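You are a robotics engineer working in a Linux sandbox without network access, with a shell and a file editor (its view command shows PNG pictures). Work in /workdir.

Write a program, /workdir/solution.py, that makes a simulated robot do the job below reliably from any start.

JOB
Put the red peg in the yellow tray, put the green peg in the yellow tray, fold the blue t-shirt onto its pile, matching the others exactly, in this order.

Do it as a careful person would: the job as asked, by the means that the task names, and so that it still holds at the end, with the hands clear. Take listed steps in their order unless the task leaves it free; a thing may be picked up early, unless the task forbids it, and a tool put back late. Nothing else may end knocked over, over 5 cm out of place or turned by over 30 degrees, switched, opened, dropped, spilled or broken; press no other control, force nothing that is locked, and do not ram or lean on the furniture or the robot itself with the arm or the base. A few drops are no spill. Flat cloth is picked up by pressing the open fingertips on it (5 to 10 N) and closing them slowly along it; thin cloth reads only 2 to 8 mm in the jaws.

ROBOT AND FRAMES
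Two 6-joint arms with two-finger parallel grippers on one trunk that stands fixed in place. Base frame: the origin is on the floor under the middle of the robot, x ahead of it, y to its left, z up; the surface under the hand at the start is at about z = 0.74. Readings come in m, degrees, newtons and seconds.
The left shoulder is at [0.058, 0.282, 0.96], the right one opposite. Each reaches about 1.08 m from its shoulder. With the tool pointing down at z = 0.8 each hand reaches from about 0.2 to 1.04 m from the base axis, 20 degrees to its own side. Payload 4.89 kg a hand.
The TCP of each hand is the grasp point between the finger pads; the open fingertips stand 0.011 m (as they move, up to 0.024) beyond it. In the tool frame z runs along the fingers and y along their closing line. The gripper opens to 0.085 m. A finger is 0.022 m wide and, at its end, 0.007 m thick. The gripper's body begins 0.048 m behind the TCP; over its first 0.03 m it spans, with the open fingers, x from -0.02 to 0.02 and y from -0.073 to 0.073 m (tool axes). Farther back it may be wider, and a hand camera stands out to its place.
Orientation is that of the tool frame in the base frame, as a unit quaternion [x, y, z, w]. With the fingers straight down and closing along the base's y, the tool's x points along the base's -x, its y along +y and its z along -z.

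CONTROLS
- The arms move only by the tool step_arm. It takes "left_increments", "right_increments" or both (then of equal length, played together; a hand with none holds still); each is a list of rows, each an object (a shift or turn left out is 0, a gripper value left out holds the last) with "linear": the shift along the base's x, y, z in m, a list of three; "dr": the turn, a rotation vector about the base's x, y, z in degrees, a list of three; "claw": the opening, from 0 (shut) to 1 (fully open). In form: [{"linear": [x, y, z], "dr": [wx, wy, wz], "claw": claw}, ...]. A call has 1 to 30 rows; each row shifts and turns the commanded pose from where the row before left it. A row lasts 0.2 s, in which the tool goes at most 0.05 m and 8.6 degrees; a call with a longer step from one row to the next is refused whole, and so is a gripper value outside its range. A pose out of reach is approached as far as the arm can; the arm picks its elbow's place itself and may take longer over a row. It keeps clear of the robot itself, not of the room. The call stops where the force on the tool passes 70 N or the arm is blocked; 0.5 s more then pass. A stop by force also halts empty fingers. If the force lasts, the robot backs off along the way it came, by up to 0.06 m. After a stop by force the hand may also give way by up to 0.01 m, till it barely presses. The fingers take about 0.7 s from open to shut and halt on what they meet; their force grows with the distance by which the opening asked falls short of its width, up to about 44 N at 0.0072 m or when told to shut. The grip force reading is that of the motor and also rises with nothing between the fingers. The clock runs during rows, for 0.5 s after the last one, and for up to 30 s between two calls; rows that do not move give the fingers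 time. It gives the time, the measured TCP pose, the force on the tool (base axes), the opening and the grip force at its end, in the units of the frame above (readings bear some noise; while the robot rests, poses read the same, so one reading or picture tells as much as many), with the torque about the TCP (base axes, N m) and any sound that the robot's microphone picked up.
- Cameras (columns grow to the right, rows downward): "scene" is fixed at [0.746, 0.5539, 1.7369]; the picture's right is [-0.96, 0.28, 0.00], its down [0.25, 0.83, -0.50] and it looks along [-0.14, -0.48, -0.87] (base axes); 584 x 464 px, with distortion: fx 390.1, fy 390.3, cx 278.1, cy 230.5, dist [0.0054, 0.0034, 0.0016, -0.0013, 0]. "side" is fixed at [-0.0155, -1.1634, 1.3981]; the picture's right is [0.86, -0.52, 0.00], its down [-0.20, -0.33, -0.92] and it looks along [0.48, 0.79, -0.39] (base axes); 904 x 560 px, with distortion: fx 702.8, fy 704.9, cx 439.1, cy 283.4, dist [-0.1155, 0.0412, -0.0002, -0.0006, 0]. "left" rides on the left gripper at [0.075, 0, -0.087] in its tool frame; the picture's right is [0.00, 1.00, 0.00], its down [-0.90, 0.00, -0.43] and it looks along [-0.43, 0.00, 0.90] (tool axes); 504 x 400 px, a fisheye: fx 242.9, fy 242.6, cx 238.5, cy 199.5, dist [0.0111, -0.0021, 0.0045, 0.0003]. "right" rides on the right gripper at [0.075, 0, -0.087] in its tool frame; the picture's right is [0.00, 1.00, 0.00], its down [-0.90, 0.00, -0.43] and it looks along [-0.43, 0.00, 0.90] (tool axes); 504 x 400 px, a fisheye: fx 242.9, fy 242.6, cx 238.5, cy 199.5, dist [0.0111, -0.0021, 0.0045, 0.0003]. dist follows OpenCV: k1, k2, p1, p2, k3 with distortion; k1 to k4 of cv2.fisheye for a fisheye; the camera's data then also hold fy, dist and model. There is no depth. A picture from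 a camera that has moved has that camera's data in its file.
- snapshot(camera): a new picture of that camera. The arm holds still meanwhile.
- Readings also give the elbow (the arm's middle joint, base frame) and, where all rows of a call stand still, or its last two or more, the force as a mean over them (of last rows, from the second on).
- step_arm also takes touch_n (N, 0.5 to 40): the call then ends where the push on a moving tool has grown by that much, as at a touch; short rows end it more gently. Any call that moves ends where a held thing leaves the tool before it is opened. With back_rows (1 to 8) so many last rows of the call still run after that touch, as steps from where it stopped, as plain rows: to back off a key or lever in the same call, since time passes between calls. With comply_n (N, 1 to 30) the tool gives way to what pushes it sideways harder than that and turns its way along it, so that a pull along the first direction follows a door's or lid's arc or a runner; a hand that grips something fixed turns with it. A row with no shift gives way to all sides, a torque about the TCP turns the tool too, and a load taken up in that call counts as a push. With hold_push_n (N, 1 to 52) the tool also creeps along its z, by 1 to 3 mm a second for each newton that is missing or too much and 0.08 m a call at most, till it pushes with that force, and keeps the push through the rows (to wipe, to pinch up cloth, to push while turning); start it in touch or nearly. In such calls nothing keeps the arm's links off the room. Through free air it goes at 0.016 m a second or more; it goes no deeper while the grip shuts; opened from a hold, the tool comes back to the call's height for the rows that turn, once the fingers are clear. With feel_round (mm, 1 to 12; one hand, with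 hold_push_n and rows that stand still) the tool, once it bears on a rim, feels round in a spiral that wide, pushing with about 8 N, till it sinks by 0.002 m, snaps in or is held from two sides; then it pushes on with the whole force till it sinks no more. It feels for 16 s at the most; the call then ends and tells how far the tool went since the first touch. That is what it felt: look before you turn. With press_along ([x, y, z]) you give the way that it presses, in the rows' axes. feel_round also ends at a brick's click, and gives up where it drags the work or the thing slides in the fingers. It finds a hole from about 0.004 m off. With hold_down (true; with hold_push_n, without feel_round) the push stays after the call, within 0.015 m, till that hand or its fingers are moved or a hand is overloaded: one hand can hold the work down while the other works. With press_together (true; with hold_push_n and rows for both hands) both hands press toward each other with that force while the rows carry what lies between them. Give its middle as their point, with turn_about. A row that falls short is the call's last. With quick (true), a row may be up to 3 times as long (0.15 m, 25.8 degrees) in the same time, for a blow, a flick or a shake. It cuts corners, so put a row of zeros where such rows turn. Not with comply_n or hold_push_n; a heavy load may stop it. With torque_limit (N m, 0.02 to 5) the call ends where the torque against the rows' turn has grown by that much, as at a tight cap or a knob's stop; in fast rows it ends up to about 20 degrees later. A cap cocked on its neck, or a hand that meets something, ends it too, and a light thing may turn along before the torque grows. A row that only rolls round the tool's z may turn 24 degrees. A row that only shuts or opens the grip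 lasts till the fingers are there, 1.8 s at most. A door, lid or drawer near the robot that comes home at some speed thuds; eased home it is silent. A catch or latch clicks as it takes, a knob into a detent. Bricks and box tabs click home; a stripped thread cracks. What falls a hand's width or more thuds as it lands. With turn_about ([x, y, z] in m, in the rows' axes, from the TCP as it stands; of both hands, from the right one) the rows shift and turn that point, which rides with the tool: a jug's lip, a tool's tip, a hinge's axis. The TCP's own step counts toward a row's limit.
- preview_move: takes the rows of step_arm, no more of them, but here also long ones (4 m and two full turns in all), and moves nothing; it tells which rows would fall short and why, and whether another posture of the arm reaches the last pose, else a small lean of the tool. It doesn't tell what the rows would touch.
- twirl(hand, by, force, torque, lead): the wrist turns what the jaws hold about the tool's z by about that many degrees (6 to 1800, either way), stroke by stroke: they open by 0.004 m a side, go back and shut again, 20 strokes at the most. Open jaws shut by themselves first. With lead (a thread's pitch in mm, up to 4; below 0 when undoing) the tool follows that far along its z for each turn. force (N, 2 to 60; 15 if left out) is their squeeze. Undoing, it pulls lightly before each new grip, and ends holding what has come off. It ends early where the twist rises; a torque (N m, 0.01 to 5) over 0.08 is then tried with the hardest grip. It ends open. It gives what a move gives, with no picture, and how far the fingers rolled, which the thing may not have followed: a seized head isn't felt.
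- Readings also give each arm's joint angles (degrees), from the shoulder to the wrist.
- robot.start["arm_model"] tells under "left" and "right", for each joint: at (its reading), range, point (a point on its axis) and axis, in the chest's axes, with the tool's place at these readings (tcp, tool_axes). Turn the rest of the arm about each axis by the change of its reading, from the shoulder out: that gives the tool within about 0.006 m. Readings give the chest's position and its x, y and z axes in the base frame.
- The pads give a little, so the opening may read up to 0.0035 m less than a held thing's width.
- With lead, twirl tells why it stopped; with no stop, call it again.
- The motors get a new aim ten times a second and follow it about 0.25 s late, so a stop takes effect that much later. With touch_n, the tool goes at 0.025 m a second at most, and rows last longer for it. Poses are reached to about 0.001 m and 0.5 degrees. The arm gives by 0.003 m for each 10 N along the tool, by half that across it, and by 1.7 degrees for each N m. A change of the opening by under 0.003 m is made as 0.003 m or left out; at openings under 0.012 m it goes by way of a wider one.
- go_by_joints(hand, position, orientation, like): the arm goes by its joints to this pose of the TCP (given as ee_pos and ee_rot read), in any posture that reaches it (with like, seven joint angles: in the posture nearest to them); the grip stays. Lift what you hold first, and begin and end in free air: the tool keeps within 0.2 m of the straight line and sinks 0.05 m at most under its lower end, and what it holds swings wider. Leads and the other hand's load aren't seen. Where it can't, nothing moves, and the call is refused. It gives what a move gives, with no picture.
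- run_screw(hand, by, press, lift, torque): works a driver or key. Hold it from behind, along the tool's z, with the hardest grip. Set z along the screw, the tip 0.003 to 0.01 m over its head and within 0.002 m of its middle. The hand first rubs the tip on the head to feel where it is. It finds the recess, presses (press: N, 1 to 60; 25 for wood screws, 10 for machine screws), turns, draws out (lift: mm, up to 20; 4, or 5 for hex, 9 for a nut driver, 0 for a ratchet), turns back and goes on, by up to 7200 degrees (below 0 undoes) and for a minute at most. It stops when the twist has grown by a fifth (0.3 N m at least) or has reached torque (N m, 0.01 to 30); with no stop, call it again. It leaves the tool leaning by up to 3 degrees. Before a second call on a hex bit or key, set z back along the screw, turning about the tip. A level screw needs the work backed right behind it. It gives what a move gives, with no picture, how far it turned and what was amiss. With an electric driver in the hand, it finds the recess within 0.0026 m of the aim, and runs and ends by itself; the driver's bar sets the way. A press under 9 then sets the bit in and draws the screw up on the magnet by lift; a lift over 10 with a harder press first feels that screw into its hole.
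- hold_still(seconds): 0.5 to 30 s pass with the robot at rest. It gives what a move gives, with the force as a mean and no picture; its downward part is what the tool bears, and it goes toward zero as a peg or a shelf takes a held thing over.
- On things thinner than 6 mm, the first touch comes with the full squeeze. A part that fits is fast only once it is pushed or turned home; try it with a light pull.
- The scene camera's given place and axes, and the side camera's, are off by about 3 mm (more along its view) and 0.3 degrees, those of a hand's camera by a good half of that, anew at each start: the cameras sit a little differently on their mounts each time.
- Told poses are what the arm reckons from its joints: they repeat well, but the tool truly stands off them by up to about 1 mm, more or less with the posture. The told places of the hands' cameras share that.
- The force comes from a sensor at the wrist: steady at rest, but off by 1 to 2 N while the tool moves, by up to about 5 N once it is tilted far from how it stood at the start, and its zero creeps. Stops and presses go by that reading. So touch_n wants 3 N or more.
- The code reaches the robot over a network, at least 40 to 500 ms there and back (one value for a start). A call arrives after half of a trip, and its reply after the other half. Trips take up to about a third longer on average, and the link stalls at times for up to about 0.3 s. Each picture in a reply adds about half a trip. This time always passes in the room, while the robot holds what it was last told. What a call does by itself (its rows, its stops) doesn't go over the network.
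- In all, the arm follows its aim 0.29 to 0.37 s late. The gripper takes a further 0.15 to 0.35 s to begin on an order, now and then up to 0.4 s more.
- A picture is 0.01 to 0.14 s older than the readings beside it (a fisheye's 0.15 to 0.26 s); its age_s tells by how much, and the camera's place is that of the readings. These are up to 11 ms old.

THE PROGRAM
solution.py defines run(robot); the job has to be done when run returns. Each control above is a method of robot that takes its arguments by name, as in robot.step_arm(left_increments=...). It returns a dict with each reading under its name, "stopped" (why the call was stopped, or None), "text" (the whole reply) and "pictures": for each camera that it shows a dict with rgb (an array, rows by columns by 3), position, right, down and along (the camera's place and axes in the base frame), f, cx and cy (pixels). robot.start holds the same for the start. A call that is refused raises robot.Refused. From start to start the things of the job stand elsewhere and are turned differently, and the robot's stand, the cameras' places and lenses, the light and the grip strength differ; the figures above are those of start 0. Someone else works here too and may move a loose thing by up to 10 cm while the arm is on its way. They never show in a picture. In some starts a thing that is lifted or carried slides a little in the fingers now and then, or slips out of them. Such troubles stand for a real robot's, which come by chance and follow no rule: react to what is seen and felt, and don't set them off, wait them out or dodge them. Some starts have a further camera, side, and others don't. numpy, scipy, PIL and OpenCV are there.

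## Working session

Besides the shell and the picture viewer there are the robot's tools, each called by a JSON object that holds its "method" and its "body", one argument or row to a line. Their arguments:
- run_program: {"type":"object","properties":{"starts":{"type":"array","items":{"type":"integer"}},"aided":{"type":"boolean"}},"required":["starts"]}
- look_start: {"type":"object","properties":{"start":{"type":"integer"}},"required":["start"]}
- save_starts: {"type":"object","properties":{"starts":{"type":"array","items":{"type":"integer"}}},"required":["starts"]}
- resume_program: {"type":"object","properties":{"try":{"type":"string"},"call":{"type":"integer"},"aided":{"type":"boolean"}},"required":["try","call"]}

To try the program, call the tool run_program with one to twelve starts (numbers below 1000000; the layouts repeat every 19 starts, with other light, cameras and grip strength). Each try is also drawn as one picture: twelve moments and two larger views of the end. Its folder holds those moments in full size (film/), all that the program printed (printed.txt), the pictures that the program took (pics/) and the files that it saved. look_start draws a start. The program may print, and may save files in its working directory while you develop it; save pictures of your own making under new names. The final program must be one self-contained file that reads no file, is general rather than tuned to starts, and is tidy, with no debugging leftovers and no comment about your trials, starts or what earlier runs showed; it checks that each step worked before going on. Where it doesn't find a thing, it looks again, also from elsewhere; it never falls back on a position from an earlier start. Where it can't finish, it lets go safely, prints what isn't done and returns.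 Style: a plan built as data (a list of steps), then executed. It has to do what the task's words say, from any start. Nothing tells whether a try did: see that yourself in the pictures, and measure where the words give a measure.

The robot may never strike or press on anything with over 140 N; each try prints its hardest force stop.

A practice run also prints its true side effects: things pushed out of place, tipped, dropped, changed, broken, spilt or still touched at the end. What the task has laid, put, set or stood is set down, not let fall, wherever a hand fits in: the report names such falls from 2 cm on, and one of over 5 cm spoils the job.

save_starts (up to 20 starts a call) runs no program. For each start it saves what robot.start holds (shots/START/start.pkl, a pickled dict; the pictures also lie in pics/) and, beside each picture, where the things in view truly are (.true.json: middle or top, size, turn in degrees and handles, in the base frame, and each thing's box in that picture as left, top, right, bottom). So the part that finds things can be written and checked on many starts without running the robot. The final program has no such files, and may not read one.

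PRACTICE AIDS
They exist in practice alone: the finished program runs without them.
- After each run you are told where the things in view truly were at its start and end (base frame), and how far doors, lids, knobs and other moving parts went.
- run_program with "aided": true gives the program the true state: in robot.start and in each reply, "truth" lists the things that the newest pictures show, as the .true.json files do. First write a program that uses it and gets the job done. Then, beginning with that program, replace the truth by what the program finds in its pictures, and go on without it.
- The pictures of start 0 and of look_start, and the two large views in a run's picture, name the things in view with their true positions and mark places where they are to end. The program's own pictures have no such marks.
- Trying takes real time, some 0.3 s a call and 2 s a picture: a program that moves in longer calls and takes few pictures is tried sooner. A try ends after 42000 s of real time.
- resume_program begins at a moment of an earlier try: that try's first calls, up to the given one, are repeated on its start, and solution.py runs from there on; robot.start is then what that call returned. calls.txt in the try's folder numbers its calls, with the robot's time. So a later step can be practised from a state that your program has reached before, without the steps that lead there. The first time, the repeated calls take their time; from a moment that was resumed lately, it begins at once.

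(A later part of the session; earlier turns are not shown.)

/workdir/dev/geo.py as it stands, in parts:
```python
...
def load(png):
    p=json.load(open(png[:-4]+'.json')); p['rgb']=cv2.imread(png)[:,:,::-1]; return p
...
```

```bash
cd /workdir; for s in 0 1 4 6 7 14; do echo "=== $s"; grep -nE "STAGE|pinch" runs/009_start$s/log.txt | tail -14 | cut -c1-210; done | head -100; sed -n 95,161p dev/e4.py
```

```text
=== 0
76:62 [pinch<shirt] t=102.5 rows=13 wall=8 stop=None | l [0.631, 0.203, 0.801] Fz 0.4 w 0.0404 ff 0.0 | r [0.731, -0.141, 0.802] Fz 1.2 w 0.04 ff 0.0
77:63 [pinch<shirt] t=109.2 rows=4 wall=349 stop=None | l [0.633, 0.202, 0.767] Fz 9.6 w 0.0032 ff 44.0 | r [0.731, -0.14, 0.766] Fz 10.7 w 0.0036 ff 14.7
91:70 [pinch<shirt] t=123.2 rows=8 wall=136 stop=None | l [0.361, 0.045, 0.801] Fz -0.1 w 0.04 ff 0.1 | r [0.818, -0.076, 1.019] Fz -0.4 w 0.0036 ff 13.8
92:71 [pinch<shirt] t=129.9 rows=4 wall=474 stop=None | l [0.362, 0.045, 0.767] Fz 4.1 w 0.0032 ff 14.7 | r [0.818, -0.076, 1.019] Fz -0.1 w 0.0036 ff 14.2
108:80 [pinch<shirt] t=148.0 rows=14 wall=10 stop=None | l [0.6, 0.45, 0.801] Fz 0.5 w 0.04 ff 0.0 | r [0.438, 0.009, 0.802] Fz 0.7 w 0.04 ff 0.0
109:81 [pinch<shirt] t=154.8 rows=4 wall=344 stop=None | l [0.601, 0.45, 0.767] Fz 23.1 w 0.004 ff 43.6 | r [0.44, 0.01, 0.767] Fz 11.9 w 0.0044 ff 15.4
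119:87 [pinch<shirt] t=167.6 rows=13 wall=8 stop=None | l [0.586, 0.224, 0.803] Fz 0.6 w 0.04 ff 0.0 | r [0.812, -0.166, 0.803] Fz 0.9 w 0.0404 ff 0.0
120:88 [pinch<shirt] t=174.3 rows=4 wall=237 stop=None | l [0.585, 0.225, 0.768] Fz 5.2 w 0.0028 ff 8.5 | r [0.813, -0.165, 0.769] Fz 10.6 w 0.004 ff 11.1
=== 1
76:62 [pinch<shirt] t=113.5 rows=13 wall=11 stop=None | l [0.575, 0.242, 0.802] Fz -0.1 w 0.0408 ff 0.0 | r [0.582, -0.119, 0.802] Fz -0.9 w 0.0404 ff 0.0
77:63 [pinch<shirt] t=120.4 rows=4 wall=456 stop=None | l [0.576, 0.241, 0.766] Fz 11.9 w 0.004 ff 15.4 | r [0.583, -0.118, 0.766] Fz 9.4 w 0.0032 ff 44.9
91:70 [pinch<shirt] t=135.2 rows=8 wall=142 stop=None | l [0.406, 0.012, 0.801] Fz -0.2 w 0.04 ff 0.1 | r [0.812, -0.041, 1.019] Fz -1.7 w 0.0032 ff 44.6
93:71 [pinch<shirt] t=141.9 rows=4 wall=405 stop=None | l [0.408, 0.012, 0.766] Fz 14.7 w 0.0048 ff 10.7 | r [0.811, -0.041, 1.019] Fz -1.8 w 0.0032 ff 44.4
111:82 [pinch<shirt] t=163.4 rows=13 wall=12 stop=None | l [0.729, 0.477, 0.801] Fz -0.6 w 0.04 ff 0.0 | r [0.729, -0.114, 0.801] Fz -0.3 w 0.0404 ff 0.0
112:83 [pinch<shirt] t=170.2 rows=4 wall=346 stop=None | l [0.729, 0.477, 0.767] Fz 12.0 w 0.0032 ff 44.5 | r [0.73, -0.114, 0.766] Fz 11.0 w 0.0048 ff 10.6
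130:94 [pinch<shirt] t=186.2 rows=16 wall=10 stop=None | l [0.714, 0.191, 0.802] Fz -0.1 w 0.0396 ff 0.1 | r [0.463, 0.188, 0.802] Fz -0.6 w 0.0404 ff 0.1
131:95 [pinch<shirt] t=188.9 rows=4 wall=77 stop=None | l [0.716, 0.191, 0.769] Fz 12.0 w 0.0024 ff 44.6 | r [0.463, 0.189, 0.768] Fz 9.4 w 0.002 ff 44.7
158:108 [pinch<shirt] t=210.0 rows=8 wall=18 stop=None | l [0.55, 0.152, 1.15] Fz -0.5 w 0.0852 ff 0.1 | r [0.571, -0.505, 0.841] Fz -0.5 w 0.0404 ff 0.0
160:109 [pinch<shirt] t=216.7 rows=4 wall=325 stop=None | l [0.55, 0.152, 1.15] Fz -0.5 w 0.0852 ff 0.0 | r [0.572, -0.506, 0.809] Fz 19.3 w 0.006 ff 7.5
=== 4
76:62 [pinch<shirt] t=103.5 rows=12 wall=9 stop=None | l [0.738, 0.136, 0.803] Fz 0.1 w 0.0396 ff 0.1 | r [0.74, -0.222, 0.803] Fz 0.5 w 0.04 ff 0.0
77:63 [pinch<shirt] t=107.4 rows=4 wall=164 stop=None | l [0.738, 0.136, 0.766] Fz 7.0 w 0.0032 ff 37.6 | r [0.74, -0.221, 0.766] Fz 6.3 w 0.0036 ff 37.8
91:70 [pinch<shirt] t=121.0 rows=8 wall=146 stop=None | l [0.472, -0.004, 0.803] Fz 0.1 w 0.0404 ff 0.0 | r [0.922, -0.121, 1.021] Fz -0.2 w 0.0036 ff 38.0
93:71 [pinch<shirt] t=124.4 rows=4 wall=237 stop=None | l [0.474, -0.005, 0.766] Fz 9.9 w 0.004 ff 37.8 | r [0.922, -0.121, 1.021] Fz -0.1 w 0.0036 ff 37.8
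111:82 [pinch<shirt] t=145.5 rows=13 wall=11 stop=None | l [0.792, 0.387, 0.802] Fz 0.3 w 0.0404 ff 0.0 | r [0.801, -0.204, 0.801] Fz 0.2 w 0.04 ff 0.0
112:83 [pinch<shirt] t=149.4 rows=4 wall=166 stop=None | l [0.792, 0.387, 0.766] Fz 9.3 w 0.0032 ff 37.5 | r [0.802, -0.203, 0.766] Fz 8.3 w 0.0032 ff 37.4
130:94 [pinch<shirt] t=167.2 rows=14 wall=11 stop=None | l [0.776, 0.086, 0.805] Fz -0.7 w 0.04 ff 0.1 | r [0.537, 0.082, 0.804] Fz 0.4 w 0.04 ff 0.1
131:95 [pinch<shirt] t=173.9 rows=4 wall=278 stop=None | l [0.777, 0.087, 0.769] Fz 10.2 w 0.004 ff 38.0 | r [0.538, 0.083, 0.768] Fz 7.9 w 0.004 ff 10.1
157:108 [pinch<shirt] t=197.3 rows=12 wall=20 stop=None | l [0.549, 0.152, 1.144] Fz 0.4 w 0.0852 ff 0.0 | r [0.602, -0.632, 0.842] Fz 0.3 w 0.0408 ff 0.1
158:109 [pinch<shirt] t=203.7 rows=4 wall=319 stop=None | l [0.549, 0.153, 1.145] Fz 0.6 w 0.0852 ff 0.0 | r [0.603, -0.633, 0.81] Fz 18.6 w 0.0056 ff 7.7
=== 6
92:72 [pinch<shirt] t=128.2 rows=13 wall=12 stop=None | l [0.753, 0.189, 0.802] Fz 0.3 w 0.0403 ff 0.0 | r [0.734, -0.171, 0.803] Fz 1.3 w 0.0399 ff 0.0
93:73 [pinch<shirt] t=134.8 rows=4 wall=681 stop=None | l [0.754, 0.188, 0.767] Fz 9.8 w 0.005 ff 7.6 | r [0.734, -0.17, 0.767] Fz 9.8 w 0.0036 ff 25.9
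108:80 [pinch<shirt] t=148.3 rows=8 wall=129 stop=None | l [0.474, 0.037, 0.801] Fz 0.3 w 0.0399 ff 0.1 | r [0.92, -0.102, 1.02] Fz 0.0 w 0.0036 ff 26.3
109:81 [pinch<shirt] t=150.5 rows=4 wall=165 stop=None | l [0.475, 0.036, 0.768] Fz 14.5 w 0.0036 ff 25.5 | r [0.92, -0.102, 1.02] Fz 0.3 w 0.0036 ff 26.0
127:92 [pinch<shirt] t=172.2 rows=13 wall=15 stop=None | l [0.765, 0.278, 0.801] Fz 0.5 w 0.0399 ff 0.1 | r [0.748, -0.146, 0.801] Fz 1.7 w 0.0409 ff 0.1
128:93 [pinch<shirt] t=178.9 rows=4 wall=351 stop=None | l [0.765, 0.278, 0.767] Fz 11.9 w 0.004 ff 25.7 | r [0.748, -0.145, 0.766] Fz 12.8 w 0.0053 ff 5.3
146:104 [pinch<shirt] t=194.5 rows=15 wall=21 stop=None | l [0.719, 0.132, 0.801] Fz 0.3 w 0.0403 ff 0.2 | r [0.512, 0.137, 0.8] Fz 1.5 w 0.0399 ff 0.1
147:105 [pinch<shirt] t=201.1 rows=4 wall=284 stop=None | l [0.722, 0.131, 0.768] Fz 13.5 w 0.0069 ff 13.3 | r [0.515, 0.138, 0.769] Fz 16.8 w 0.0063 ff 20.7
=== 7
61:50 [pinch<shirt] t=85.6 rows=12 wall=10 stop=None | l [0.651, 0.069, 0.803] Fz 0.1 w 0.0397 ff 0.1 | r [0.691, -0.288, 0.802] Fz -0.1 w 0.0399 ff 0.0
62:51 [pinch<shirt] t=92.2 rows=4 wall=330 stop=None | l [0.652, 0.068, 0.767] Fz 9.8 w 0.0048 ff 8.6 | r [0.692, -0.288, 0.766] Fz 8.4 w 0.0036 ff 33.1
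75:58 [pinch<shirt] t=106.5 rows=9 wall=191 stop=None | l [0.445, -0.074, 0.803] Fz 0.9 w 0.0399 ff 0.0 | r [0.868, -0.122, 1.021] Fz -2.0 w 0.0036 ff 33.0
77:59 [pinch<shirt] t=113.0 rows=4 wall=396 stop=None | l [0.447, -0.075, 0.767] Fz 9.2 w 0.0048 ff 7.9 | r [0.868, -0.122, 1.021] Fz -1.9 w 0.0036 ff 33.0
95:70 [pinch<shirt] t=134.5 rows=12 wall=13 stop=None | l [0.695, 0.364, 0.802] Fz -0.1 w 0.0399 ff 0.0 | r [0.699, -0.23, 0.802] Fz -0.2 w 0.0403 ff 0.0
96:71 [pinch<shirt] t=141.2 rows=4 wall=321 stop=None | l [0.696, 0.365, 0.767] Fz 11.1 w 0.0044 ff 7.3 | r [0.7, -0.229, 0.766] Fz 10.0 w 0.004 ff 33.1
114:82 [pinch<shirt] t=157.4 rows=15 wall=9 stop=None | l [0.669, 0.078, 0.802] Fz 0.4 w 0.0399 ff 0.0 | r [0.426, 0.074, 0.801] Fz 0.2 w 0.0403 ff 0.1
115:83 [pinch<shirt] t=163.9 rows=4 wall=308 stop=None | l [0.67, 0.078, 0.768] Fz 13.3 w 0.0044 ff 32.6 | r [0.427, 0.075, 0.767] Fz 13.6 w 0.0044 ff 4.5
=== 14
97:83 [pinch<shirt] t=132.6 rows=12 wall=12 stop=None | l [0.749, 0.019, 0.804] Fz -0.2 w 0.0395 ff 0.0 | r [0.792, -0.338, 0.802] Fz 0.3 w 0.04 ff 0.0
98:84 [pinch<shirt] t=139.2 rows=4 wall=526 stop=None | l [0.749, 0.018, 0.766] Fz 5.1 w 0.0053 ff 4.5 | r [0.792, -0.338, 0.766] Fz 8.5 w 0.0035 ff 20.5
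113:91 [pinch<shirt] t=152.6 rows=8 wall=138 stop=None | l [0.559, -0.038, 0.802] Fz 0.2 w 0.04 ff 0.1 | r [0.962, -0.121, 1.02] Fz 0.1 w 0.0035 ff 20.9
115:92 [pinch<shirt] t=155.8 rows=4 wall=222 stop=None | l [0.56, -0.038, 0.768] Fz 11.5 w 0.004 ff 20.8 | r [0.962, -0.12, 1.02] Fz 0.2 w 0.0035 ff 20.6
133:103 [pinch<shirt] t=173.8 rows=13 wall=12 stop=None | l [0.78, 0.387, 0.802] Fz 0.4 w 0.04 ff 0.1 | r [0.782, -0.202, 0.8] Fz 0.9 w 0.04 ff 0.0
134:104 [pinch<shirt] t=177.7 rows=4 wall=175 stop=None | l [0.78, 0.387, 0.767] Fz 9.7 w 0.0045 ff 20.6 | r [0.783, -0.202, 0.766] Fz 9.7 w 0.004 ff 21.1
152:115 [pinch<shirt] t=192.6 rows=14 wall=8 stop=None | l [0.751, 0.09, 0.804] Fz 1.0 w 0.04 ff 0.0 | r [0.513, 0.088, 0.803] Fz 1.1 w 0.0405 ff 0.1
153:116 [pinch<shirt] t=195.7 rows=4 wall=100 stop=None | l [0.752, 0.09, 0.769] Fz 12.7 w 0.0067 ff 14.0 | r [0.514, 0.089, 0.769] Fz 15.3 w 0.0053 ff 13.0
180:129 [pinch<shirt] t=220.0 rows=12 wall=51 stop=None | l [0.548, 0.15, 1.15] Fz -0.1 w 0.0853 ff 0.1 | r [0.659, -0.648, 0.84] Fz 0.5 w 0.04 ff 0.0
182:130 [pinch<shirt] t=222.9 rows=4 wall=171 stop=None | l [0.547, 0.151, 1.15] Fz -0.3 w 0.0853 ff 0.0 | r [0.661, -0.648, 0.812] Fz 23.9 w 0.0073 ff 14.9
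        release(job, *HANDS); overview(job); peek(job); return
    tl = [25, 0, 25, 10, 0, 12][V]; xB = max(X0 + 0.05, 0.41 + 0.003 * tl); xh = min(XF - 0.08, 0.99, xB + 0.55)
    arms.move(line_path(job, (at((xh, y1 + S), 1.28), at((xh, y1), 1.28)), 5, yaws, tl, 0)); peek(job)
    zr = TABLE + 0.008 + TIPS * np.cos(np.radians(tl)) + 0.022 * np.sin(np.radians(tl))
    arms.move(route(side(xh - 0.06, 1.17, tl), side((xh + xB) / 2 - 0.03, 0.975, tl), side(xB + 0.03, zr + 0.02, tl), side(xB, zr, tl)), step=0.04)
    release(job, *HANDS)
    # D3'
    top, m = look(job, [(xB, y1 - 0.02), (xB, y1 + 0.6), (xB + 0.38, y1 + 0.6), (xB + 0.38, y1 + 0.2), (xB + 0.5, y1 + 0.1), (xB + 0.2, y1 - 0.04)]); peek(job)
    e = fit_edge(Frame((xB, y1), -90), top.outline(m), -0.5, -0.06, -1); W = 0.286
    lo, hi = span(top, m, e, W); log('   foldB', e.origin.round(3), round(e.heading, 1), round(lo, 3), round(hi, 3))
    us = {'left': lo + 0.022, 'right': hi - 0.022}
    pinch(job, **{h: (e.point(u, W), e.heading) for h, u in us.items()})
    def arc(s, z, lean): return {h: aim(h, e.point(u, s), z, e.heading, lean, e.heading - 90) for h, u in us.items()}
    h = [0.235, 0.27, 0.235, 0.17, 0, 0.235][V]; rho = max(W - 0.035, h); s0 = np.sqrt(rho ** 2 - h ** 2)
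    arms.move(route(arc((W + s0) / 2 + 0.01, 0.764 + 0.6 * h, 0), arc(s0, 0.764 + h, 0))); peek(job)
    arms.move(route(arc(W - 0.035, zr + 0.02, tl), arc(W - 0.01, zr, tl)), step=0.035)
    release(job, *HANDS)
    # M
    top, m = look(job, [(xB, y1 - 0.04), (xB, y1 + 0.6), (xB + 0.28, y1 + 0.6), (xB + 0.28, y1 - 0.04)]); peek(job)
    pts = top.outline(m); e2 = fit_edge(Frame(e.point(0, W), e.heading), pts, -0.5, -0.3, 1); e1 = fit_edge(e, pts, -0.5, -0.06, -1)
    b = Box.around(top.xy[m], e1.heading); mid = Frame(b.point(b.size[0] / 2 - 0.368), b.heading + 90); lo, hi = span(top, m, mid, 0)
    log('   strip', b, round(e2.heading, 1), round(hi - lo, 3))
    y0 = b.heading + (0 if V == 5 else 90); inset = 0.028 if V == 5 else 0.02
    inw = 0 if V in (1, 5) else 15
    pinch(job, left=(mid.point(hi - inset), y0, inw, mid.heading + 180), right=(mid.point(lo + inset), y0, inw, mid.heading))
    half = length(arms.pos['left'] - arms.pos['right']) / 2 - (0.02 if V == 5 else 0); y2 = y0 + pile.heading - b.heading
    def over(u, z):
        for off in np.arange(0, 0.3, 0.005):
            if leaned('left', at(pile.point(u, half + off), z), y2, inw, pile.heading - 90) is not None and length((at(pile.point(u, half + off), 0) - arm_base('left'))[:2]) < 1.03: break
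        log('   off', round(u, 2), round(off, 3))
        return {'left': aim('left', pile.point(u, half + off), z, y2, inw, pile.heading - 90), 'right': aim('right', pile.point(u, off - half), z, y2, inw, pile.heading + 90)}
    arms.move({h: [Aim(at(arms.pos[h] + [0.01, -0.04, 0], 1.0))] for h in HANDS})
    hang = over(0.21, 1.19)
    arms.move(line_path(job, (hang['left'].pos, hang['right'].pos), 6, ((y0, y2), (y0, y2)), inward=inw)); peek(job)
    u0 = -0.175
    arms.move(route(over(0.12, 1.09), over(0.0, 0.97), over(u0 + 0.03, 0.83), over(u0, PILE_TOP + 0.03)), step=0.035); peek(job)
    release(job, *HANDS)
    def final():
        arms.move({'left': [Aim(at((0.55, 0.15), 1.15), tool(), 1.0)], 'right': [Aim(at(pile.origin + [0.03, 0], 1.15), tool(), 1.0)]}); arms.picture('right'); peek(job, 'left', 'side')
    final()
    if V in (0, 2):
        p = pile.point(0.0, -0.105 + (0.04 if V == 2 else 0)); pinch(job, floor=PILE_TOP, right=(p, pile.heading + 90))
        arms.go('right', Aim(arms.pos['right'] + [0, 0, 0.012]), Aim(arms.pos['right'] + [0, -0.04, 0.012]), step=0.02); release(job, 'right')
    if V == 3:
        p = pile.point(0.1, -0.1); pinch(job, floor=PILE_TOP, right=(p, pile.heading))
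        arms.go('right', Aim(arms.pos['right'] + [0, 0, 0.012]), Aim(arms.pos['right'] + [0.0, -0.04, 0.012]), step=0.02); release(job, 'right')
    if V in (1, 5):
        p = pile.point(0.0, 0.0); arms.go('right', Aim(at(p, PILE_TOP + 0.06), tool(90), 1.0 if V == 1 else 0.2))
        arms.go('right', Aim(at(p, PILE_TOP)), touch_n=3)
        arms.go('right', Aim(arms.pos['right'] + [0, -0.04, 0]), Aim(None, tool(80)), Aim(arms.pos['right'] + [0, -0.04, 0.06]), step=0.015)
    final()
def run(robot):
    job = Job(robot); DEV['start_truth'] = robot.start['truth']
    V = {0.5833: 4, 0.4187: 1, 0.6528: 2, 0.5542: 3, 0.614: 0, 0.5288: 5}[robot.start['left_ee_pos'][0]]
    try:
        if 'DRY' in globals():
            T = thing('peg tray')['top']; job.table = Table(T[0] - .48, T[0] + .27, T[1] + 1.19, T[1] - .41); overview(job)
            job.pile = Box((T[0] - .265, ([t['centre'][1] for t in DEV['start_truth'] if t['name'].startswith('folded')] + [T[1]])[0]), 2, (.35, .275))
        else:
            survey(job)
            for c in ('red', 'green'): put_peg_in_tray(job, c)
    except Unfinished as e:
        print('pegs:', e)
    except Exception:
        import traceback; log(traceback.format_exc()); print('peg crash'); job.arms.take_readings(); overview(job)
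    if any(t['name'] == 'blue t-shirt' for t in DEV['truth']): DEV['start_truth'] = DEV['truth']
    shirt(job, V)
```

```bash
cd /workdir; python3 - <<'E'
import json,glob
for s in (0,4,14):
    f=glob.glob(f'shots/{s}/pics/*scene*.true.json')[0]
    for t in json.load(open(f)) if isinstance(json.load(open(f)),list) else json.load(open(f)).get('things',[]):
        if 'shirt' in t['name']: print(s,t)
E
cat dev/p2b_shape.py; cat dev/p2_see.py
```

```text
0 {'name': 'blue t-shirt', 'centre': [0.582, 0.017, 0.749], 'corners': [[0.539, 0.346, 0.741], [0.384, 0.19, 0.751], [0.52, -0.224, 0.771], [0.74, -0.204, 0.75]], 'top_z': 0.796, 'own_corners': [[0.611, -0.001, 0.767], [0.553, 0.109, 0.75], [0.649, -0.08, 0.771], [0.55, 0.338, 0.741]], 'lies_open': 0.43, 'neck': [0.744, 0.006, 0.742], 'box': [209, 155, 368, 336]}
0 {'name': 'folded blue t-shirt', 'centre': [0.514, -0.444, 0.769], 'size': [0.286, 0.372, 0.02], 'yaw': -88.0, 'tilt': 0, 'foot_top_z': [0.76, 0.779], 'box': [206, 75, 322, 149]}
0 {'name': 'folded blue t-shirt', 'centre': [0.532, -0.449, 0.749], 'size': [0.286, 0.372, 0.02], 'yaw': -91.0, 'tilt': 0, 'foot_top_z': [0.736, 0.762], 'box': [205, 110, 319, 151]}
4 {'name': 'blue t-shirt', 'centre': [0.64, -0.028, 0.749], 'corners': [[0.69, 0.299, 0.741], [0.497, 0.193, 0.751], [0.513, -0.243, 0.771], [0.73, -0.285, 0.75]], 'top_z': 0.796, 'own_corners': [[0.663, -0.054, 0.767], [0.637, 0.068, 0.75], [0.677, -0.141, 0.771], [0.698, 0.289, 0.741]], 'lies_open': 0.44, 'neck': [0.793, -0.084, 0.742], 'box': [182, 150, 348, 337]}
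4 {'name': 'folded blue t-shirt', 'centre': [0.611, -0.525, 0.769], 'size': [0.286, 0.372, 0.02], 'yaw': -91.0, 'tilt': 0, 'foot_top_z': [0.76, 0.779], 'box': [144, 77, 268, 149]}
4 {'name': 'folded blue t-shirt', 'centre': [0.628, -0.534, 0.749], 'size': [0.286, 0.372, 0.02], 'yaw': -94.0, 'tilt': 0, 'foot_top_z': [0.736, 0.762], 'box': [144, 116, 265, 153]}
14 {'name': 'blue t-shirt', 'centre': [0.671, -0.157, 0.749], 'corners': [[0.683, 0.174, 0.741], [0.504, 0.046, 0.751], [0.57, -0.385, 0.771], [0.79, -0.402, 0.75]], 'top_z': 0.796, 'own_corners': [[0.697, -0.18, 0.767], [0.657, -0.062, 0.75], [0.721, -0.264, 0.771], [0.693, 0.165, 0.741]], 'lies_open': 0.44, 'neck': [0.829, -0.195, 0.742], 'box': [188, 148, 338, 304]}
14 {'name': 'folded blue t-shirt', 'centre': [0.664, -0.576, 0.769], 'size': [0.286, 0.372, 0.02], 'yaw': -88.0, 'tilt': 0, 'foot_top_z': [0.76, 0.779], 'box': [64, 253, 246, 419]}
14 {'name': 'folded blue t-shirt', 'centre': [0.682, -0.582, 0.749], 'size': [0.286, 0.372, 0.02], 'yaw': -91.0, 'tilt': 0, 'foot_top_z': [0.736, 0.762], 'box': [90, 319, 248, 425]}
# ---------------------------------------------------------------- the shape of a t-shirt

# Half the upper outline of the spread shirt, from the middle of the neckline to the lower end of
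# the cuff, as (toward the collar, sideways).
UPPER_OUTLINE = np.array([(0.0, 0.0), (0.003, 0.03), (0.011, 0.055), (0.021, 0.071), (0.003, 0.096),
                          (-0.034, 0.207), (-0.137, 0.374), (-0.268, 0.3)])
NECK_TIP = UPPER_OUTLINE[3]
TO_FOLD, TO_SHOULDER, TO_CUFF = 0.135, 0.22, 0.57  # lengths along that outline
HEM, HALF_BODY, HALF_SPAN = 0.654, 0.235, 0.374


def upper_outline(left, right):
    """Points of the outline this far to both sides of the neckline, and points just inside them."""
    corners = np.vstack([UPPER_OUTLINE[:0:-1] * [1, -1], UPPER_OUTLINE])
    run = np.append(0, np.cumsum(np.linalg.norm(np.diff(corners, axis=0), axis=1)))
    stations = run[-1] / 2 + np.arange(-right, left, 0.007)
    points = np.column_stack([np.interp(stations, run, column) for column in corners.T])
    inward = np.gradient(points, axis=0)[:, ::-1] * [-1, 1]
    return points, points + 0.015 * inward / np.linalg.norm(inward, axis=1, keepdims=True)


class Shape:
    """The part of a top view that the loose shirt covers."""

    def __init__(self, top, mask):
        self.top, self.mask = top, mask
        self.points, self.outline = top.xy[mask], top.outline(mask)
        self.area = mask.sum() * top.cell ** 2
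        self.depth = top.distance_to(~mask) - top.distance_to(mask)

    def depth_at(self, points):
        index = (np.moveaxis(points, -1, 0).T - self.top.low).T / self.top.cell
        return map_coordinates(self.depth, index, order=1, mode="nearest")

    def collar(self, left, right, headings=range(0, 360, 4)):
        """The frame at the neckline, pointing away from the hem, and the share of the outline that fits."""
        edge, inside = upper_outline(left, right)
        weights = np.where(np.abs(edge[:, 1]) < 0.11, 2.0, 1.0)

        def misfit(origins, heading, limit):
            axes = Frame((0, 0), heading).axes
            off = np.minimum(np.abs(self.depth_at(origins[..., None, :] + edge @ axes)) / limit, 1)
            outside = self.depth_at(origins[..., None, :] + inside @ axes) < 0
            return np.maximum(off ** 2, outside) @ weights / weights.sum()

        guesses = []
        for heading in headings:
            tips = np.array([NECK_TIP, NECK_TIP * [1, -1]]) @ Frame((0, 0), heading).axes
            origins = (self.outline[::3, None] - tips).reshape(-1, 2)
            scores = misfit(origins, heading, 0.014)
            guesses.append((scores.min(), *origins[scores.argmin()], heading))
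        guess = np.array(min(guesses)[1:])
        best = minimize(lambda pose: misfit(pose[:2], pose[2], 0.009), guess, method="Nelder-Mead",
                        options={"initial_simplex": guess + np.vstack([np.zeros(3), np.diag([0.005, 0.005, 2])])})
        return Frame(best.x[:2], wrap(best.x[2])), 1 - best.fun

    def side(self, frame, start, end, sign):
        """The straight edge to the left (sign 1) or right (-1) of a frame, between two places along it."""
        outline = frame.local(self.outline)
        stations = np.linspace(start, end, 15)
        offsets = [sign * np.max(sign * outline[np.abs(outline[:, 0] - along) < 0.006, 1], initial=-1.0)
                   for along in stations]
        slope, offset = theilslopes(offsets, stations, method="joint")[:2]
        return Frame(frame.point(0, offset), frame.heading + np.degrees(np.arctan(slope)))

    def ends(self, frame, left=0.0):
        """From where to where the cloth reaches along a line parallel to the frame's first axis."""
        along = np.arange(-1, 1, 0.001)
        covered = along[self.depth_at(frame.point(0, left) + along[:, None] * frame.axes[0]) > 0]
        if not covered.size:
            raise Unfinished("the shirt does not lie as expected")
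        return covered.min(), covered.max()

    def farthest(self, heading):
        return self.outline[np.argmax(self.outline @ way(heading))]


# ---------------------------------------------------------------- seeing

def fisheye_pixels(picture, points):
    """Where points show in a hand camera, and which of them the open gripper leaves in view."""
    offset = points - np.asarray(picture["position"], np.float32)
    right, down, along = (offset @ np.asarray(picture[axis], np.float32) for axis in ("right", "down", "along"))
    off_axis = np.hypot(right, down)
    angle = np.arctan2(off_axis, along)
    scale = angle * (1 + angle ** 2 * np.polyval(picture["dist"][::-1], angle ** 2)) / np.maximum(off_axis, 1e-6)
    right, down = right * scale, down * scale
    column, row = right * picture["f"] + picture["cx"], down * picture["fy"] + picture["cy"]
    clear = (down < 0.12) | ((np.abs(right) < 0.3) & (down < 0.5))
    inside = (angle < 1.0) & (row > 1) & (column > 1) & (column < picture["rgb"].shape[1] - 2)
    return column.astype(np.float32), row.astype(np.float32), clear & inside


class Top:
    """Hand camera pictures drawn onto the level plane z, each spot from the nearest camera."""

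    def __init__(self, pictures, z, low=(0.15, -1.0), high=(1.3, 1.0), cell=0.0025):
        self.low, self.cell = np.array(low, float), cell
        x, y = np.meshgrid(*(np.arange(a, b, cell, dtype=np.float32) for a, b in zip(low, high)), indexing="ij")
        self.xy = np.dstack([x, y])
        spots = np.dstack([x, y, np.full_like(x, z)])
        rgb = np.zeros(spots.shape, np.uint8)
        nearest = np.full(x.shape, np.inf)
        for picture in pictures:
            column, row, clear = fisheye_pixels(picture, spots)
            distance = np.hypot(x - picture["position"][0], y - picture["position"][1])
            better = clear & (distance < nearest)
            rgb[better] = cv2.remap(np.ascontiguousarray(picture["rgb"]), column, row, cv2.INTER_LINEAR)[better]
            nearest[better] = distance[better]
        self.rgb, self.seen = rgb, np.isfinite(nearest)
        red, green, blue = cv2.split(cv2.GaussianBlur(rgb.astype(np.float32), (0, 0), 0.7) + 4)
        lit = self.seen & (red + green + blue > 60)
        self.colour = {
            "blue": lit & (blue > 1.6 * red) & (blue > 1.2 * green),
            "red": lit & (green < 0.6 * red) & (blue < 0.7 * red),
            "green": lit & (green > 1.15 * red) & (green > 1.25 * blue),
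            "yellow": lit & (blue < 0.33 * green) & (green > 0.65 * red) & (green < 1.1 * red),
            "wood": lit & (red > 1.3 * blue) & (green > 0.65 * red) & (green < 1.02 * red),
        }
        self.cloth = filled(self.colour["blue"])

    @classmethod
    def around(cls, pictures, z, point, radius, cell=0.001):
        return cls(pictures, z, np.asarray(point[:2]) - radius, np.asarray(point[:2]) + radius, cell)

    def patches(self, mask, least_area):
        """The connected parts of a mask that are large enough, largest first."""
        _, labels, stats, _ = cv2.connectedComponentsWithStats(mask.astype(np.uint8))
        areas = stats[1:, cv2.CC_STAT_AREA] * self.cell ** 2
        return [labels == index + 1 for index in np.argsort(-areas) if areas[index] >= least_area]

    def grown(self, mask, margin):
        return self.distance_to(mask) <= margin

    def distance_to(self, mask):
        return cv2.distanceTransform((~mask).astype(np.uint8), cv2.DIST_L2, 5) * self.cell

    def outline(self, mask):
        contours, _ = cv2.findContours(mask.astype(np.uint8), cv2.RETR_EXTERNAL, cv2.CHAIN_APPROX_NONE)
        return self.low + self.cell * max(contours, key=len)[:, 0, ::-1]

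    def sample(self, image, points):
        index = np.clip(np.round((np.asarray(points) - self.low) / self.cell).astype(int), 0, np.array(image.shape[:2]) - 1)
        return image[index[..., 0], index[..., 1]]

    def prints(self):
        """The printed patches on cloth: holes in the blue that are mostly white."""
        white = self.rgb.min(axis=2) > 1.8 * np.median(self.rgb[self.colour["blue"]][:, 0]) + 20
        holes = self.grown(self.cloth & ~self.colour["blue"], 0.012) & self.cloth
        return [part for part in self.patches(holes, 0.004) if white[part].mean() > 0.08]


def filled(mask):
    contours, _ = cv2.findContours(mask.astype(np.uint8), cv2.RETR_EXTERNAL, cv2.CHAIN_APPROX_SIMPLE)
    return cv2.drawContours(np.zeros(mask.shape, np.uint8), contours, -1, 1, cv2.FILLED) > 0


class Box(Frame):
    """A rectangle: a frame at its middle and its size along the frame's axes."""

    def __init__(self, origin, heading, size):
        super().__init__(origin, heading)
        self.size = np.array(size, float)

    @classmethod
    def around(cls, points, heading):
        frame = Frame(points[0], heading)
        local = frame.local(points)
        low, high = local.min(axis=0), local.max(axis=0)
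        return cls(frame.point(*(low + high) / 2), heading, high - low)

    @classmethod
    def tightest(cls, points):
        """The smallest rectangle around the points, its first axis along its longer side."""
        _, (first, second), angle = cv2.minAreaRect(np.float32(points) * 1000)
        return cls.around(points, wrap(angle if first >= second else angle + 90, 180))

    def holds(self, points, margin=0.0):
        return (np.abs(self.local(points)) <= self.size / 2 + margin).all(axis=-1)

    def __repr__(self): return f"Box({self.origin.round(4).tolist()}, {self.heading:.1f}, {self.size.round(4).tolist()})"  # dev


Table = namedtuple("Table", "near far left right")


def find_table(top):
    parts = top.patches(top.colour["wood"] | top.colour["yellow"] | top.cloth, 0.3)
    if not parts:
        return None
    x, y = top.xy[parts[0]].T
    return Table(*np.percentile(x, [0.2, 99.9]), *np.percentile(y, [99.9, 0.1]))


def find_tray(top):
    for part in top.patches(top.colour["yellow"] & ~top.cloth, 0.004):
        if top.seen[top.grown(part, 0.004)].all():
            return Box.tightest(top.xy[part])
    return None


def find_peg(top, colour, table):
    mask = top.colour[colour] & (top.xy[..., 1] < table.left) & (top.xy[..., 1] > table.right)
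    for printed in top.prints() if top.cloth.any() else ():
        mask &= ~printed
    for part in top.patches(top.grown(mask, 0.003), 0.0004):
        points = top.xy[part & mask]
        peg = Box.around(points, wrap(heading_of(np.linalg.eigh(np.cov(points.T))[1][:, 1]), 180))
        if 0.025 < peg.size[0] < 0.11 and peg.size[1] < 0.045:
            return peg
    return None


def find_pile(top):
    """The folded shirts: a printed blue rectangle. Its first axis points to the collar."""
    for part in top.patches(top.cloth, 0.05):
        pile = Box.tightest(top.xy[part])
        marks = [top.xy[printed].mean(axis=0) for printed in top.prints() if part[printed].all()]
        if marks and part.sum() * top.cell ** 2 > 0.88 * pile.size.prod():
            toward_print = pile.local(marks[0])[0] > 0
            return Box(pile.origin, wrap(pile.heading + 180 * toward_print), pile.size)
    return None
```

```bash
cd /workdir; cat dev/p3_pegs.py; cat dev/dry.py; cat dev/stages.py dev/geo.py dev/build.sh
```

```text
# ---------------------------------------------------------------- the workplace

class Job:
    """The arms and what is known of the workplace."""

    def __init__(self, robot):
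        self.arms = Arms(robot)
        self.table = self.pile = self.tray = None
        self.pictures = []


def hover(hand, point, z, yaw, opening=None):
    pos = at(point, z)
    return Aim(pos, leaned(hand, pos, yaw), opening)


def overview(job, shift=(0.0, 0.0)):
    """Raise both open hands over the table and take a picture with each."""
    job.arms.move({hand: [hover(hand, np.add(spot, shift), 1.33, 0.0, 1.0)]
                   for hand, spot in zip(HANDS, ((0.57, 0.25), (0.57, -0.33)))})
    job.pictures = [job.arms.picture(hand) for hand in HANDS]
    return Top(job.pictures, TABLE + 0.005)


def search(job, what, finder):
    """What the finder makes of an overview, taken from further places if it finds nothing."""
    for shift in ((0.0, 0.0), (0.08, -0.12), (-0.08, 0.08)):
        found = finder(overview(job, shift))
        if found is not None:
            return found
    raise Unfinished("cannot see " + what)


def survey(job):
    def workplace(top):
        found = (find_table(top), find_tray(Top(job.pictures, TABLE + TRAY_RIM - 0.005)),
                 find_pile(Top(job.pictures, PILE_TOP - 0.012)))
        return found if all(found) else None

    job.table, job.tray, job.pile = search(job, "the table with the tray and the pile", workplace)
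    log("survey", np.round(job.table, 3), job.tray, job.pile)  # dev


# ---------------------------------------------------------------- the pegs

PEG_MIDDLE = 0.009
TRAY_FLOOR, TRAY_RIM = 0.004, 0.03
PILE_TOP = TABLE + 0.039
PEG_OPENING = 0.046


def peg_grip(point, floor, yaw, lean):
    """The tool pose that holds a peg lying on the floor at point, along the heading yaw."""
    rot = tool(yaw, lean, yaw)
    tilt = np.radians(abs(lean))
    z = floor + 0.003 + TIPS * np.cos(tilt) + 0.011 * np.sin(tilt)
    return at(point - 0.015 * rot.apply([0, 0, 1])[:2], z), rot


def peg_lean(hand, point, yaw, leans=(0, 10, -10, 20, -20)):
    """The least lean along the peg with which the hand can take it and lift it, or None."""
    for lean in leans:
        pos, rot = peg_grip(point, TABLE, yaw, lean)
        if reaches(hand, pos + [0, 0, 0.03], rot):
            return lean
    return None


def aim_at_peg(job, hand, colour, peg):
    """Bring the open hand over the peg until a close look finds it where it was expected."""
    for _ in range(4):
        job.arms.go(hand, hover(hand, peg.origin, TABLE + 0.17, peg.heading, 1.0))
        top = Top.around([job.arms.picture(hand)], TABLE + PEG_MIDDLE, peg.origin, 0.17)
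        seen = find_peg(top, colour, job.table)
        log("   peg", colour, peg, "->", seen)  # dev
        if seen is None:
            break
        if length(seen.origin - peg.origin) < 0.02 and abs(wrap(seen.heading - peg.heading, 180)) < 20:
            return Box(seen.origin, peg.heading + wrap(seen.heading - peg.heading, 180), seen.size), top
        peg = seen
    return None, None


def free_grip(top, peg, colour):
    """How far from the peg's middle to grip it so that the fingers meet nothing else."""
    others = top.colour["blue"] | top.colour["green" if colour == "red" else "red"]
    along, across = np.abs(peg.local(top.xy[others])[:, 1]) < PEG_OPENING / 2 + 0.009, peg.local(top.xy[others])[:, 0]
    offsets = sorted(np.linspace(-0.036, 0.036, 13), key=abs)
    return min(offsets, key=lambda offset: max(20, np.sum(along & (np.abs(across - offset) < 0.012))))


def take_peg(job, hand, colour, peg):
    """Grip the peg. Gives the heading and lean of the grip, or None if the peg is not held."""
    arms = job.arms
    peg, top = aim_at_peg(job, hand, colour, peg)
    lean = peg and peg_lean(hand, peg.origin, peg.heading)
    if lean is None:
        return None
    offset = free_grip(top, peg, colour)
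    pos, rot = peg_grip(peg.point(offset), TABLE, peg.heading, lean)
    arms.go(hand, Aim(pos + [0, 0, 0.045], rot, claw(PEG_OPENING)))
    arms.go(hand, Aim(pos), touch_n=5)
    arms.go(hand, Aim(claw=0.0))
    held = 0.008 < arms.width(hand) < 0.03
    if held and abs(offset) < 0.015:
        return peg.heading, lean
    if held:
        arms.go(hand, Aim(arms.pos[hand] + np.append(np.sign(offset) * 0.07 * way(peg.heading), 0.001)), step=0.02)
    let_go(job, hand, PEG_OPENING)
    return None


def let_go(job, hand, opening):
    arms = job.arms
    arms.go(hand, Aim(claw=claw(opening)))
    back = arms.pos[hand] - 0.06 * arms.rot[hand].apply([0, 0, 1])
    arms.go(hand, Aim(back), hover(hand, back, TABLE + 0.19, 0.0, 1.0))


def carry_peg(job, hand, point, yaw, lean, height):
    """Carry the held peg this high over the table to point. True if it is still held."""
    arms = job.arms
    pos, rot = peg_grip(point, TABLE + height, yaw, lean)
    arms.go(hand, Aim(at(arms.pos[hand], pos[2])), Aim(pos, rot), step=0.03)
    return arms.width(hand) > 0.008


def set_down_peg(job, hand, point, floor, yaw, lean):
    pos, rot = peg_grip(point, floor, yaw, lean)
    job.arms.go(hand, Aim(pos - [0, 0, 0.002], rot), touch_n=4)
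    let_go(job, hand, job.arms.width(hand) + 0.012)


def crosses(top, clearance, start, end):
    """Whether the straight way from start to end comes close to cloth."""
    line = np.linspace(start[:2], end[:2], 30)
    return top.sample(clearance, line).min() < 0.04


def hand_over_spot(job, top, colour, peg, lean):
    """A bare spot that both hands reach, with the heading in which the peg is to lie there."""
    to_cloth = top.distance_to(top.cloth)
    taken = top.cloth | top.colour["yellow"] | top.colour["green" if colour == "red" else "red"]
    room = top.distance_to(taken)
    spots = []
    for x in np.arange(job.table.near + 0.06, job.table.far - 0.12, 0.025):
        for y in np.arange(-0.2, job.table.left - 0.22, 0.025):
            spot = np.array([x, y])
            if top.sample(room, spot) < 0.07:
                continue
            yaw = heading_of(at(spot, 0) - arm_base("right"))
            next_lean = peg_lean("right", spot, yaw)
            if next_lean is not None and peg_lean("left", spot, yaw, [lean]) is not None:
                detours = crosses(top, to_cloth, peg, spot) + 2 * crosses(top, to_cloth, spot, job.tray.origin)
                spots.append((detours + 0.01 * abs(next_lean) + length(spot - job.tray.origin), x, y, yaw))
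    if not spots:
        raise Unfinished("there is no bare spot to pass the peg on")
    _, x, y, yaw = min(spots)
    return np.array([x, y]), yaw


def pass_peg_on(job, top, colour, lean):
    """The left hand lays its peg where the right hand reaches it."""
    start = job.arms.pos["left"]
    spot, yaw = hand_over_spot(job, top, colour, start, lean)
    log("   spot", spot, yaw)  # dev
    height = 0.075 if crosses(top, top.distance_to(top.cloth), start, spot) else 0.028
    if carry_peg(job, "left", spot, yaw, lean, height):
        set_down_peg(job, "left", spot, TABLE, yaw, lean)
    else:
        let_go(job, "left", PEG_OPENING)


def lay_peg_in_tray(job, top, colour, yaw, lean):
    """The right hand looks at the tray once more from beside it, then lays its peg in a free half."""
    arms = job.arms
    beside = job.tray.origin + [0.045, 0.13]
    height = 0.075 if crosses(top, top.distance_to(top.cloth), arms.pos["right"], beside) else 0.04
    if abs(yaw) > 90:
        yaw, lean = wrap(yaw, 180), -lean
    if carry_peg(job, "right", beside, 0.0, lean, height):
        near = Top.around([arms.picture("right")], TABLE + TRAY_RIM - 0.005, job.tray.origin, 0.2, 0.002)
        seen = find_tray(near)
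        log("   tray", job.tray, "->", seen)  # dev
        if seen is not None and length(seen.origin - job.tray.origin) > 0.025:
            job.tray = seen
        other = find_peg(top, "green" if colour == "red" else "red", job.table)
        halves = [job.tray.point(side * 0.024) for side in (-1, 1)]
        place = max(halves, key=lambda half: length(half - other.origin) if other else 0)
        yaw = wrap(job.tray.heading + 90, 180)
        if carry_peg(job, "right", place, yaw, lean, height):
            set_down_peg(job, "right", place, TABLE + TRAY_FLOOR, yaw, lean)
            return
    let_go(job, "right", PEG_OPENING)


def put_peg_in_tray(job, colour):
    def peg_and_tray(top):
        found = top, find_peg(top, colour, job.table), find_tray(Top(job.pictures, TABLE + TRAY_RIM - 0.005))
        return found if all(found) else None

    for _ in range(9):
        top, peg, job.tray = search(job, f"the {colour} peg and the tray", peg_and_tray)
        if job.tray.holds([peg.point(end * 0.025) for end in (-1, 1)]).all():
            return
        hand = "left" if peg_lean("right", peg.origin, peg.heading) is None else "right"
        grip = take_peg(job, hand, colour, peg)
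        if grip and hand == "left":
            pass_peg_on(job, top, colour, grip[1])
        elif grip:
            lay_peg_in_tray(job, top, colour, *grip)
    raise Unfinished(f"the {colour} peg would not go into the tray")


"""dry run: a fake robot that only integrates the rows and checks reach"""
import sys, pickle, json, numpy as np, importlib.util, os
from scipy.spatial.transform import Rotation as Rot
src=open('/workdir/solution.py').read(); os.chdir('/workdir/tmp'); G={'DRY':True}; exec(src,G); K={'np':np}; exec(open('/workdir/dev/kin.py').read(),K); G.update(joints=K['joints'],clearance=K['clearance']); sys.path.insert(0,'/workdir/dev'); from geo import load; import glob
class Fake:
    class Refused(Exception): pass
    def __init__(s,k):
        s.start=pickle.load(open(f'/workdir/shots/{k}/start.pkl','rb')); tr={}
        for c in ('scene','side','left','right'):
            for t in json.load(open(f'/workdir/shots/{k}/pics/000_{c}.true.json'))['things']: tr[(t['name'],t.get('centre',[0])[-1])]=t
        s.start['truth']=list(tr.values()); s.s=dict(s.start); s.n=0; s.k=k; s.YL=[t for t in s.start['truth'] if t['name']=='peg tray'][0]['top'][1]+1.19
    def step_arm(s,**kw):
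        r=dict(s.s); k=3 if kw.get('quick') else 1; H=('left','right')
        p={h:np.array(r[h+'_ee_pos']) for h in H}; q={h:Rot.from_quat(r[h+'_ee_rot']) for h in H}
        n=max(len(kw.get(h+'_increments',[])) for h in H); J={h:[] for h in H}; U={h:0 for h in H}; C=[]
        for i in range(n):
            for h in H:
                row=kw[h+'_increments'][i] if h+'_increments' in kw else {}
                l=np.array(row.get('linear',[0,0,0])); d=np.array(row.get('dr',[0,0,0]))
                assert np.linalg.norm(l)<=0.05*k+1e-9 and np.linalg.norm(d)<=8.6*k+1e-9,(l,d)
                p[h]=p[h]+l; q[h]=Rot.from_rotvec(np.radians(d))*q[h]; j,u=G['joints'](h,p[h],q[h]); U[h]=max(U[h],u); J[h].append(j)
            C.append(G['clearance']((p['left'],q['left']),(p['right'],q['right'])))
        msg=''
        for h in H:
            r[h+'_ee_pos']=p[h].tolist(); r[h+'_ee_rot']=q[h].as_quat().tolist()
            j=np.array(J[h]); lo=np.array([-170,-95,2,-66,15,-172]); hi=np.array([170,112,162,273,165,172])
            if U[h]>0.996 or (j<lo).any() or (j>hi).any(): msg+=f' {h} use {U[h]:.2f} {j.min(0).round()} {j.max(0).round()}'
        c=min(C,key=lambda c:c[0]); y=max(c[2] for c in C)
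        if c[0]<0.04: msg+=f' clear {c[0]:.3f} {int(c[1][0]),int(c[1][1])}'
        if y>s.YL-0.02: msg+=f' wall {y-s.YL:.3f}'
        r['t']+=0.2*n+0.7; s.n+=1
        if msg: print('  call',s.n,G['DEV'].get('stage'),sys._getframe(2).f_code.co_name,sys._getframe(3).f_lineno,msg)
        s.s=r; return r
    def snapshot(s,camera):
        s.s['t']+=0.15; s.n+=1; f=sorted(glob.glob(f'/workdir/runs/003_start{s.k}/pics/00[23]_{camera}.png'))
        return dict(s.s,pictures={camera:load(f[0])}) if f else dict(s.s,pictures=s.start['pictures'])
    def hold_still(s,seconds): s.s['t']+=seconds; s.n+=1; return s.s
import cv2
def thing(job,name): return [t for t in job.arms.robot.start['truth'] if t['name']==name]
def DRY_SURVEY(job):
    T=thing(job,'peg tray')[0]['top']; job.table=G['Table'](T[0]-.48,T[0]+.27,T[1]+1.19,T[1]-.41); G['overview'](job)
    job.pile=G['Box']((T[0]-.265,([t['centre'][1] for t in thing(job,'folded blue t-shirt')]+[T[1]])[0]),2,(.35,.275))
def DRY_TOP(job,poly=None):
    top=G['Top']([],.74); st=G['DEV']['stage']; X0=job.table.near; Fr=G['Frame']; U=G['UPPER_OUTLINE']
    def shirt(fr,left,right,hem=.654):
        half=np.vstack([U,[(-.24,.225),(-.654,.235)]]); P=np.vstack([half*[1,-1],half[::-1]]); 
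        Q=[]
        for a,b in zip(P,np.roll(P,-1,0)): Q+=list(np.linspace(a,b,20))
        Q=np.array(Q); Q[:,1]=Q[:,1].clip(-right,left); Q[:,0]=Q[:,0].clip(-hem,1); return fr.origin+Q@fr.axes
    Y=G['NECK_Y']; x3=max(X0+.04,.43)-.015+.14
    if poly is None:
        if st=='spread_shirt':
            sh=thing(job,'blue t-shirt')[0]; N=np.array(sh['neck'][:2]); poly=shirt(Fr(N,G['heading_of'](np.array(sh['own_corners'][3][:2])-N)-109.7),1,.19,.33)
        elif st=='fold_first_side': poly=shirt(Fr((max(X0,.37)+.2,Y),90),.215,1)
        elif st=='fold_second_side': poly=shirt(Fr((x3,Y),90),.14,1)
        elif st=='fold_in_half': poly=shirt(Fr((x3,Y),90),.14,.14)
        elif G['V'].get('flip'): poly=shirt(Fr((x3,Y),90),.14,.14,.33)
        else: poly=shirt(Fr((x3,Y-.67),-90),.14,.14,.33)
    m=np.zeros(top.seen.shape,np.uint8); cv2.fillPoly(m,[np.round((np.array(poly)-top.low)/top.cell).astype('i4')[:,::-1]],1); top.cloth=m>0; return top
G.update(DRY_SURVEY=DRY_SURVEY,DRY_TOP=DRY_TOP)
for k in sys.argv[1:]:
    f=Fake(int(k)); print('start',k); G['run'](f); print('  t',round(f.s['t'],1))
"""stages.py run starts... : top views after each shirt stage"""
import sys,glob,re,os; sys.path.insert(0,'/workdir/dev')
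from geo import *; from sheet import sheet
def pics(d):
    out=[]
    for f in sorted(glob.glob(d+'/pics/*.png')):
        n,c=os.path.basename(f)[:-4].split('_'); out.append((int(n),c,f))
    return sorted(out)
def first_shirt_call(d):
    for l in open(d+'/log.txt'):
        m=re.match(r'(\d+) \[.*pinch',l)
        if m: return int(m.group(1))
def mosaic(fs,x,y,res,z=0.745):
    ps=[load(f) for f in fs]; ims=[ortho(p,z,x,y,res) for p in ps]
    if len(ps)==2:
        c=int((y[1]-(ps[0]['position'][1]+ps[1]['position'][1])/2)/res); ims[0][:,max(c,0):]=ims[1][:,max(c,0):]
    return grid(ims[0],x,y,res)
if __name__=='__main__':
    for k in sys.argv[2:]:
        d=f'runs/{sys.argv[1]}_start{k}'; n0=first_shirt_call(d); print(k,[f'{n}{c[:2]}' for n,c,f in pics(d) if n>=n0])
import numpy as np, cv2, json, pickle
def project(pic, P):
    P=np.asarray(P,float); d=P-np.asarray(pic['position'])
    x=d@np.asarray(pic['right']); y=d@np.asarray(pic['down']); z=d@np.asarray(pic['along'])
    k=np.asarray(pic.get('dist',np.zeros(5))); fy=pic.get('fy',pic['f'])
    if pic.get('model')=='fisheye':
        r=np.hypot(x,y); th=np.arctan2(r,z); t2=th*th
        s=th*(1+t2*(k[0]+t2*(k[1]+t2*(k[2]+t2*k[3]))))/np.maximum(r,1e-9)
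        u,v=x*s,y*s; ok=th<1.2
    else:
        zz=np.maximum(z,1e-3); a,b=x/zz,y/zz; r2=a*a+b*b; g=1+r2*(k[0]+r2*(k[1]+r2*k[4]))
        u=a*g+2*k[2]*a*b+k[3]*(r2+2*a*a); v=b*g+k[2]*(r2+2*b*b)+2*k[3]*a*b; ok=(z>0.01)&(r2<1.3)
    return np.where(ok,u*pic['f']+pic['cx'],-1e3), np.where(ok,v*fy+pic['cy'],-1e3)
def ortho(pic,z=0.745,x=(0.2,1.2),y=(-1.0,1.0),res=0.002):
    xs=np.arange(x[1],x[0],-res); ys=np.arange(y[1],y[0],-res)
    X,Y=np.meshgrid(xs,ys,indexing='ij')
    u,v=project(pic,np.dstack([X,Y,np.full_like(X,z)]))
    return cv2.remap(np.ascontiguousarray(pic['rgb'][:,:,::-1]),u.astype('f4'),v.astype('f4'),cv2.INTER_CUBIC)
def grid(im,x=(0.2,1.2),y=(-1.0,1.0),res=0.002,step=0.1):
    im=im.copy(); ov=im.copy()
    for a in np.arange(np.ceil(x[0]/step)*step,x[1],step):
        r=int(round((x[1]-a)/res)); cv2.line(ov,(0,r),(im.shape[1],r),(255,255,255),1)
    for b in np.arange(np.ceil(y[0]/step)*step,y[1],step):
        c=int(round((y[1]-b)/res)); cv2.line(ov,(c,0),(c,im.shape[0]),(255,255,255),1)
    im=cv2.addWeighted(im,0.75,ov,0.25,0)
    for a in np.arange(np.ceil(x[0]/step)*step,x[1],step):
        r=int(round((x[1]-a)/res)); cv2.putText(im,'%.1f'%a,(2,r-2),0,0.4,(0,255,255),1)
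    for b in np.arange(np.ceil(y[0]/step)*step,y[1],step):
        c=int(round((y[1]-b)/res)); cv2.putText(im,'%.1f'%b,(c+2,12),0,0.4,(0,255,255),1)
    return im
def load(png):
    p=json.load(open(png[:-4]+'.json')); p['rgb']=cv2.imread(png)[:,:,::-1]; return p
def start(s): return pickle.load(open(f'/workdir/shots/{s}/start.pkl','rb'))
cd /workdir/dev; cat p0_dev.py p1_base.py p2_see.py p2b_shape.py p3_pegs.py p4_shirt.py "$@" > ../solution.py
```

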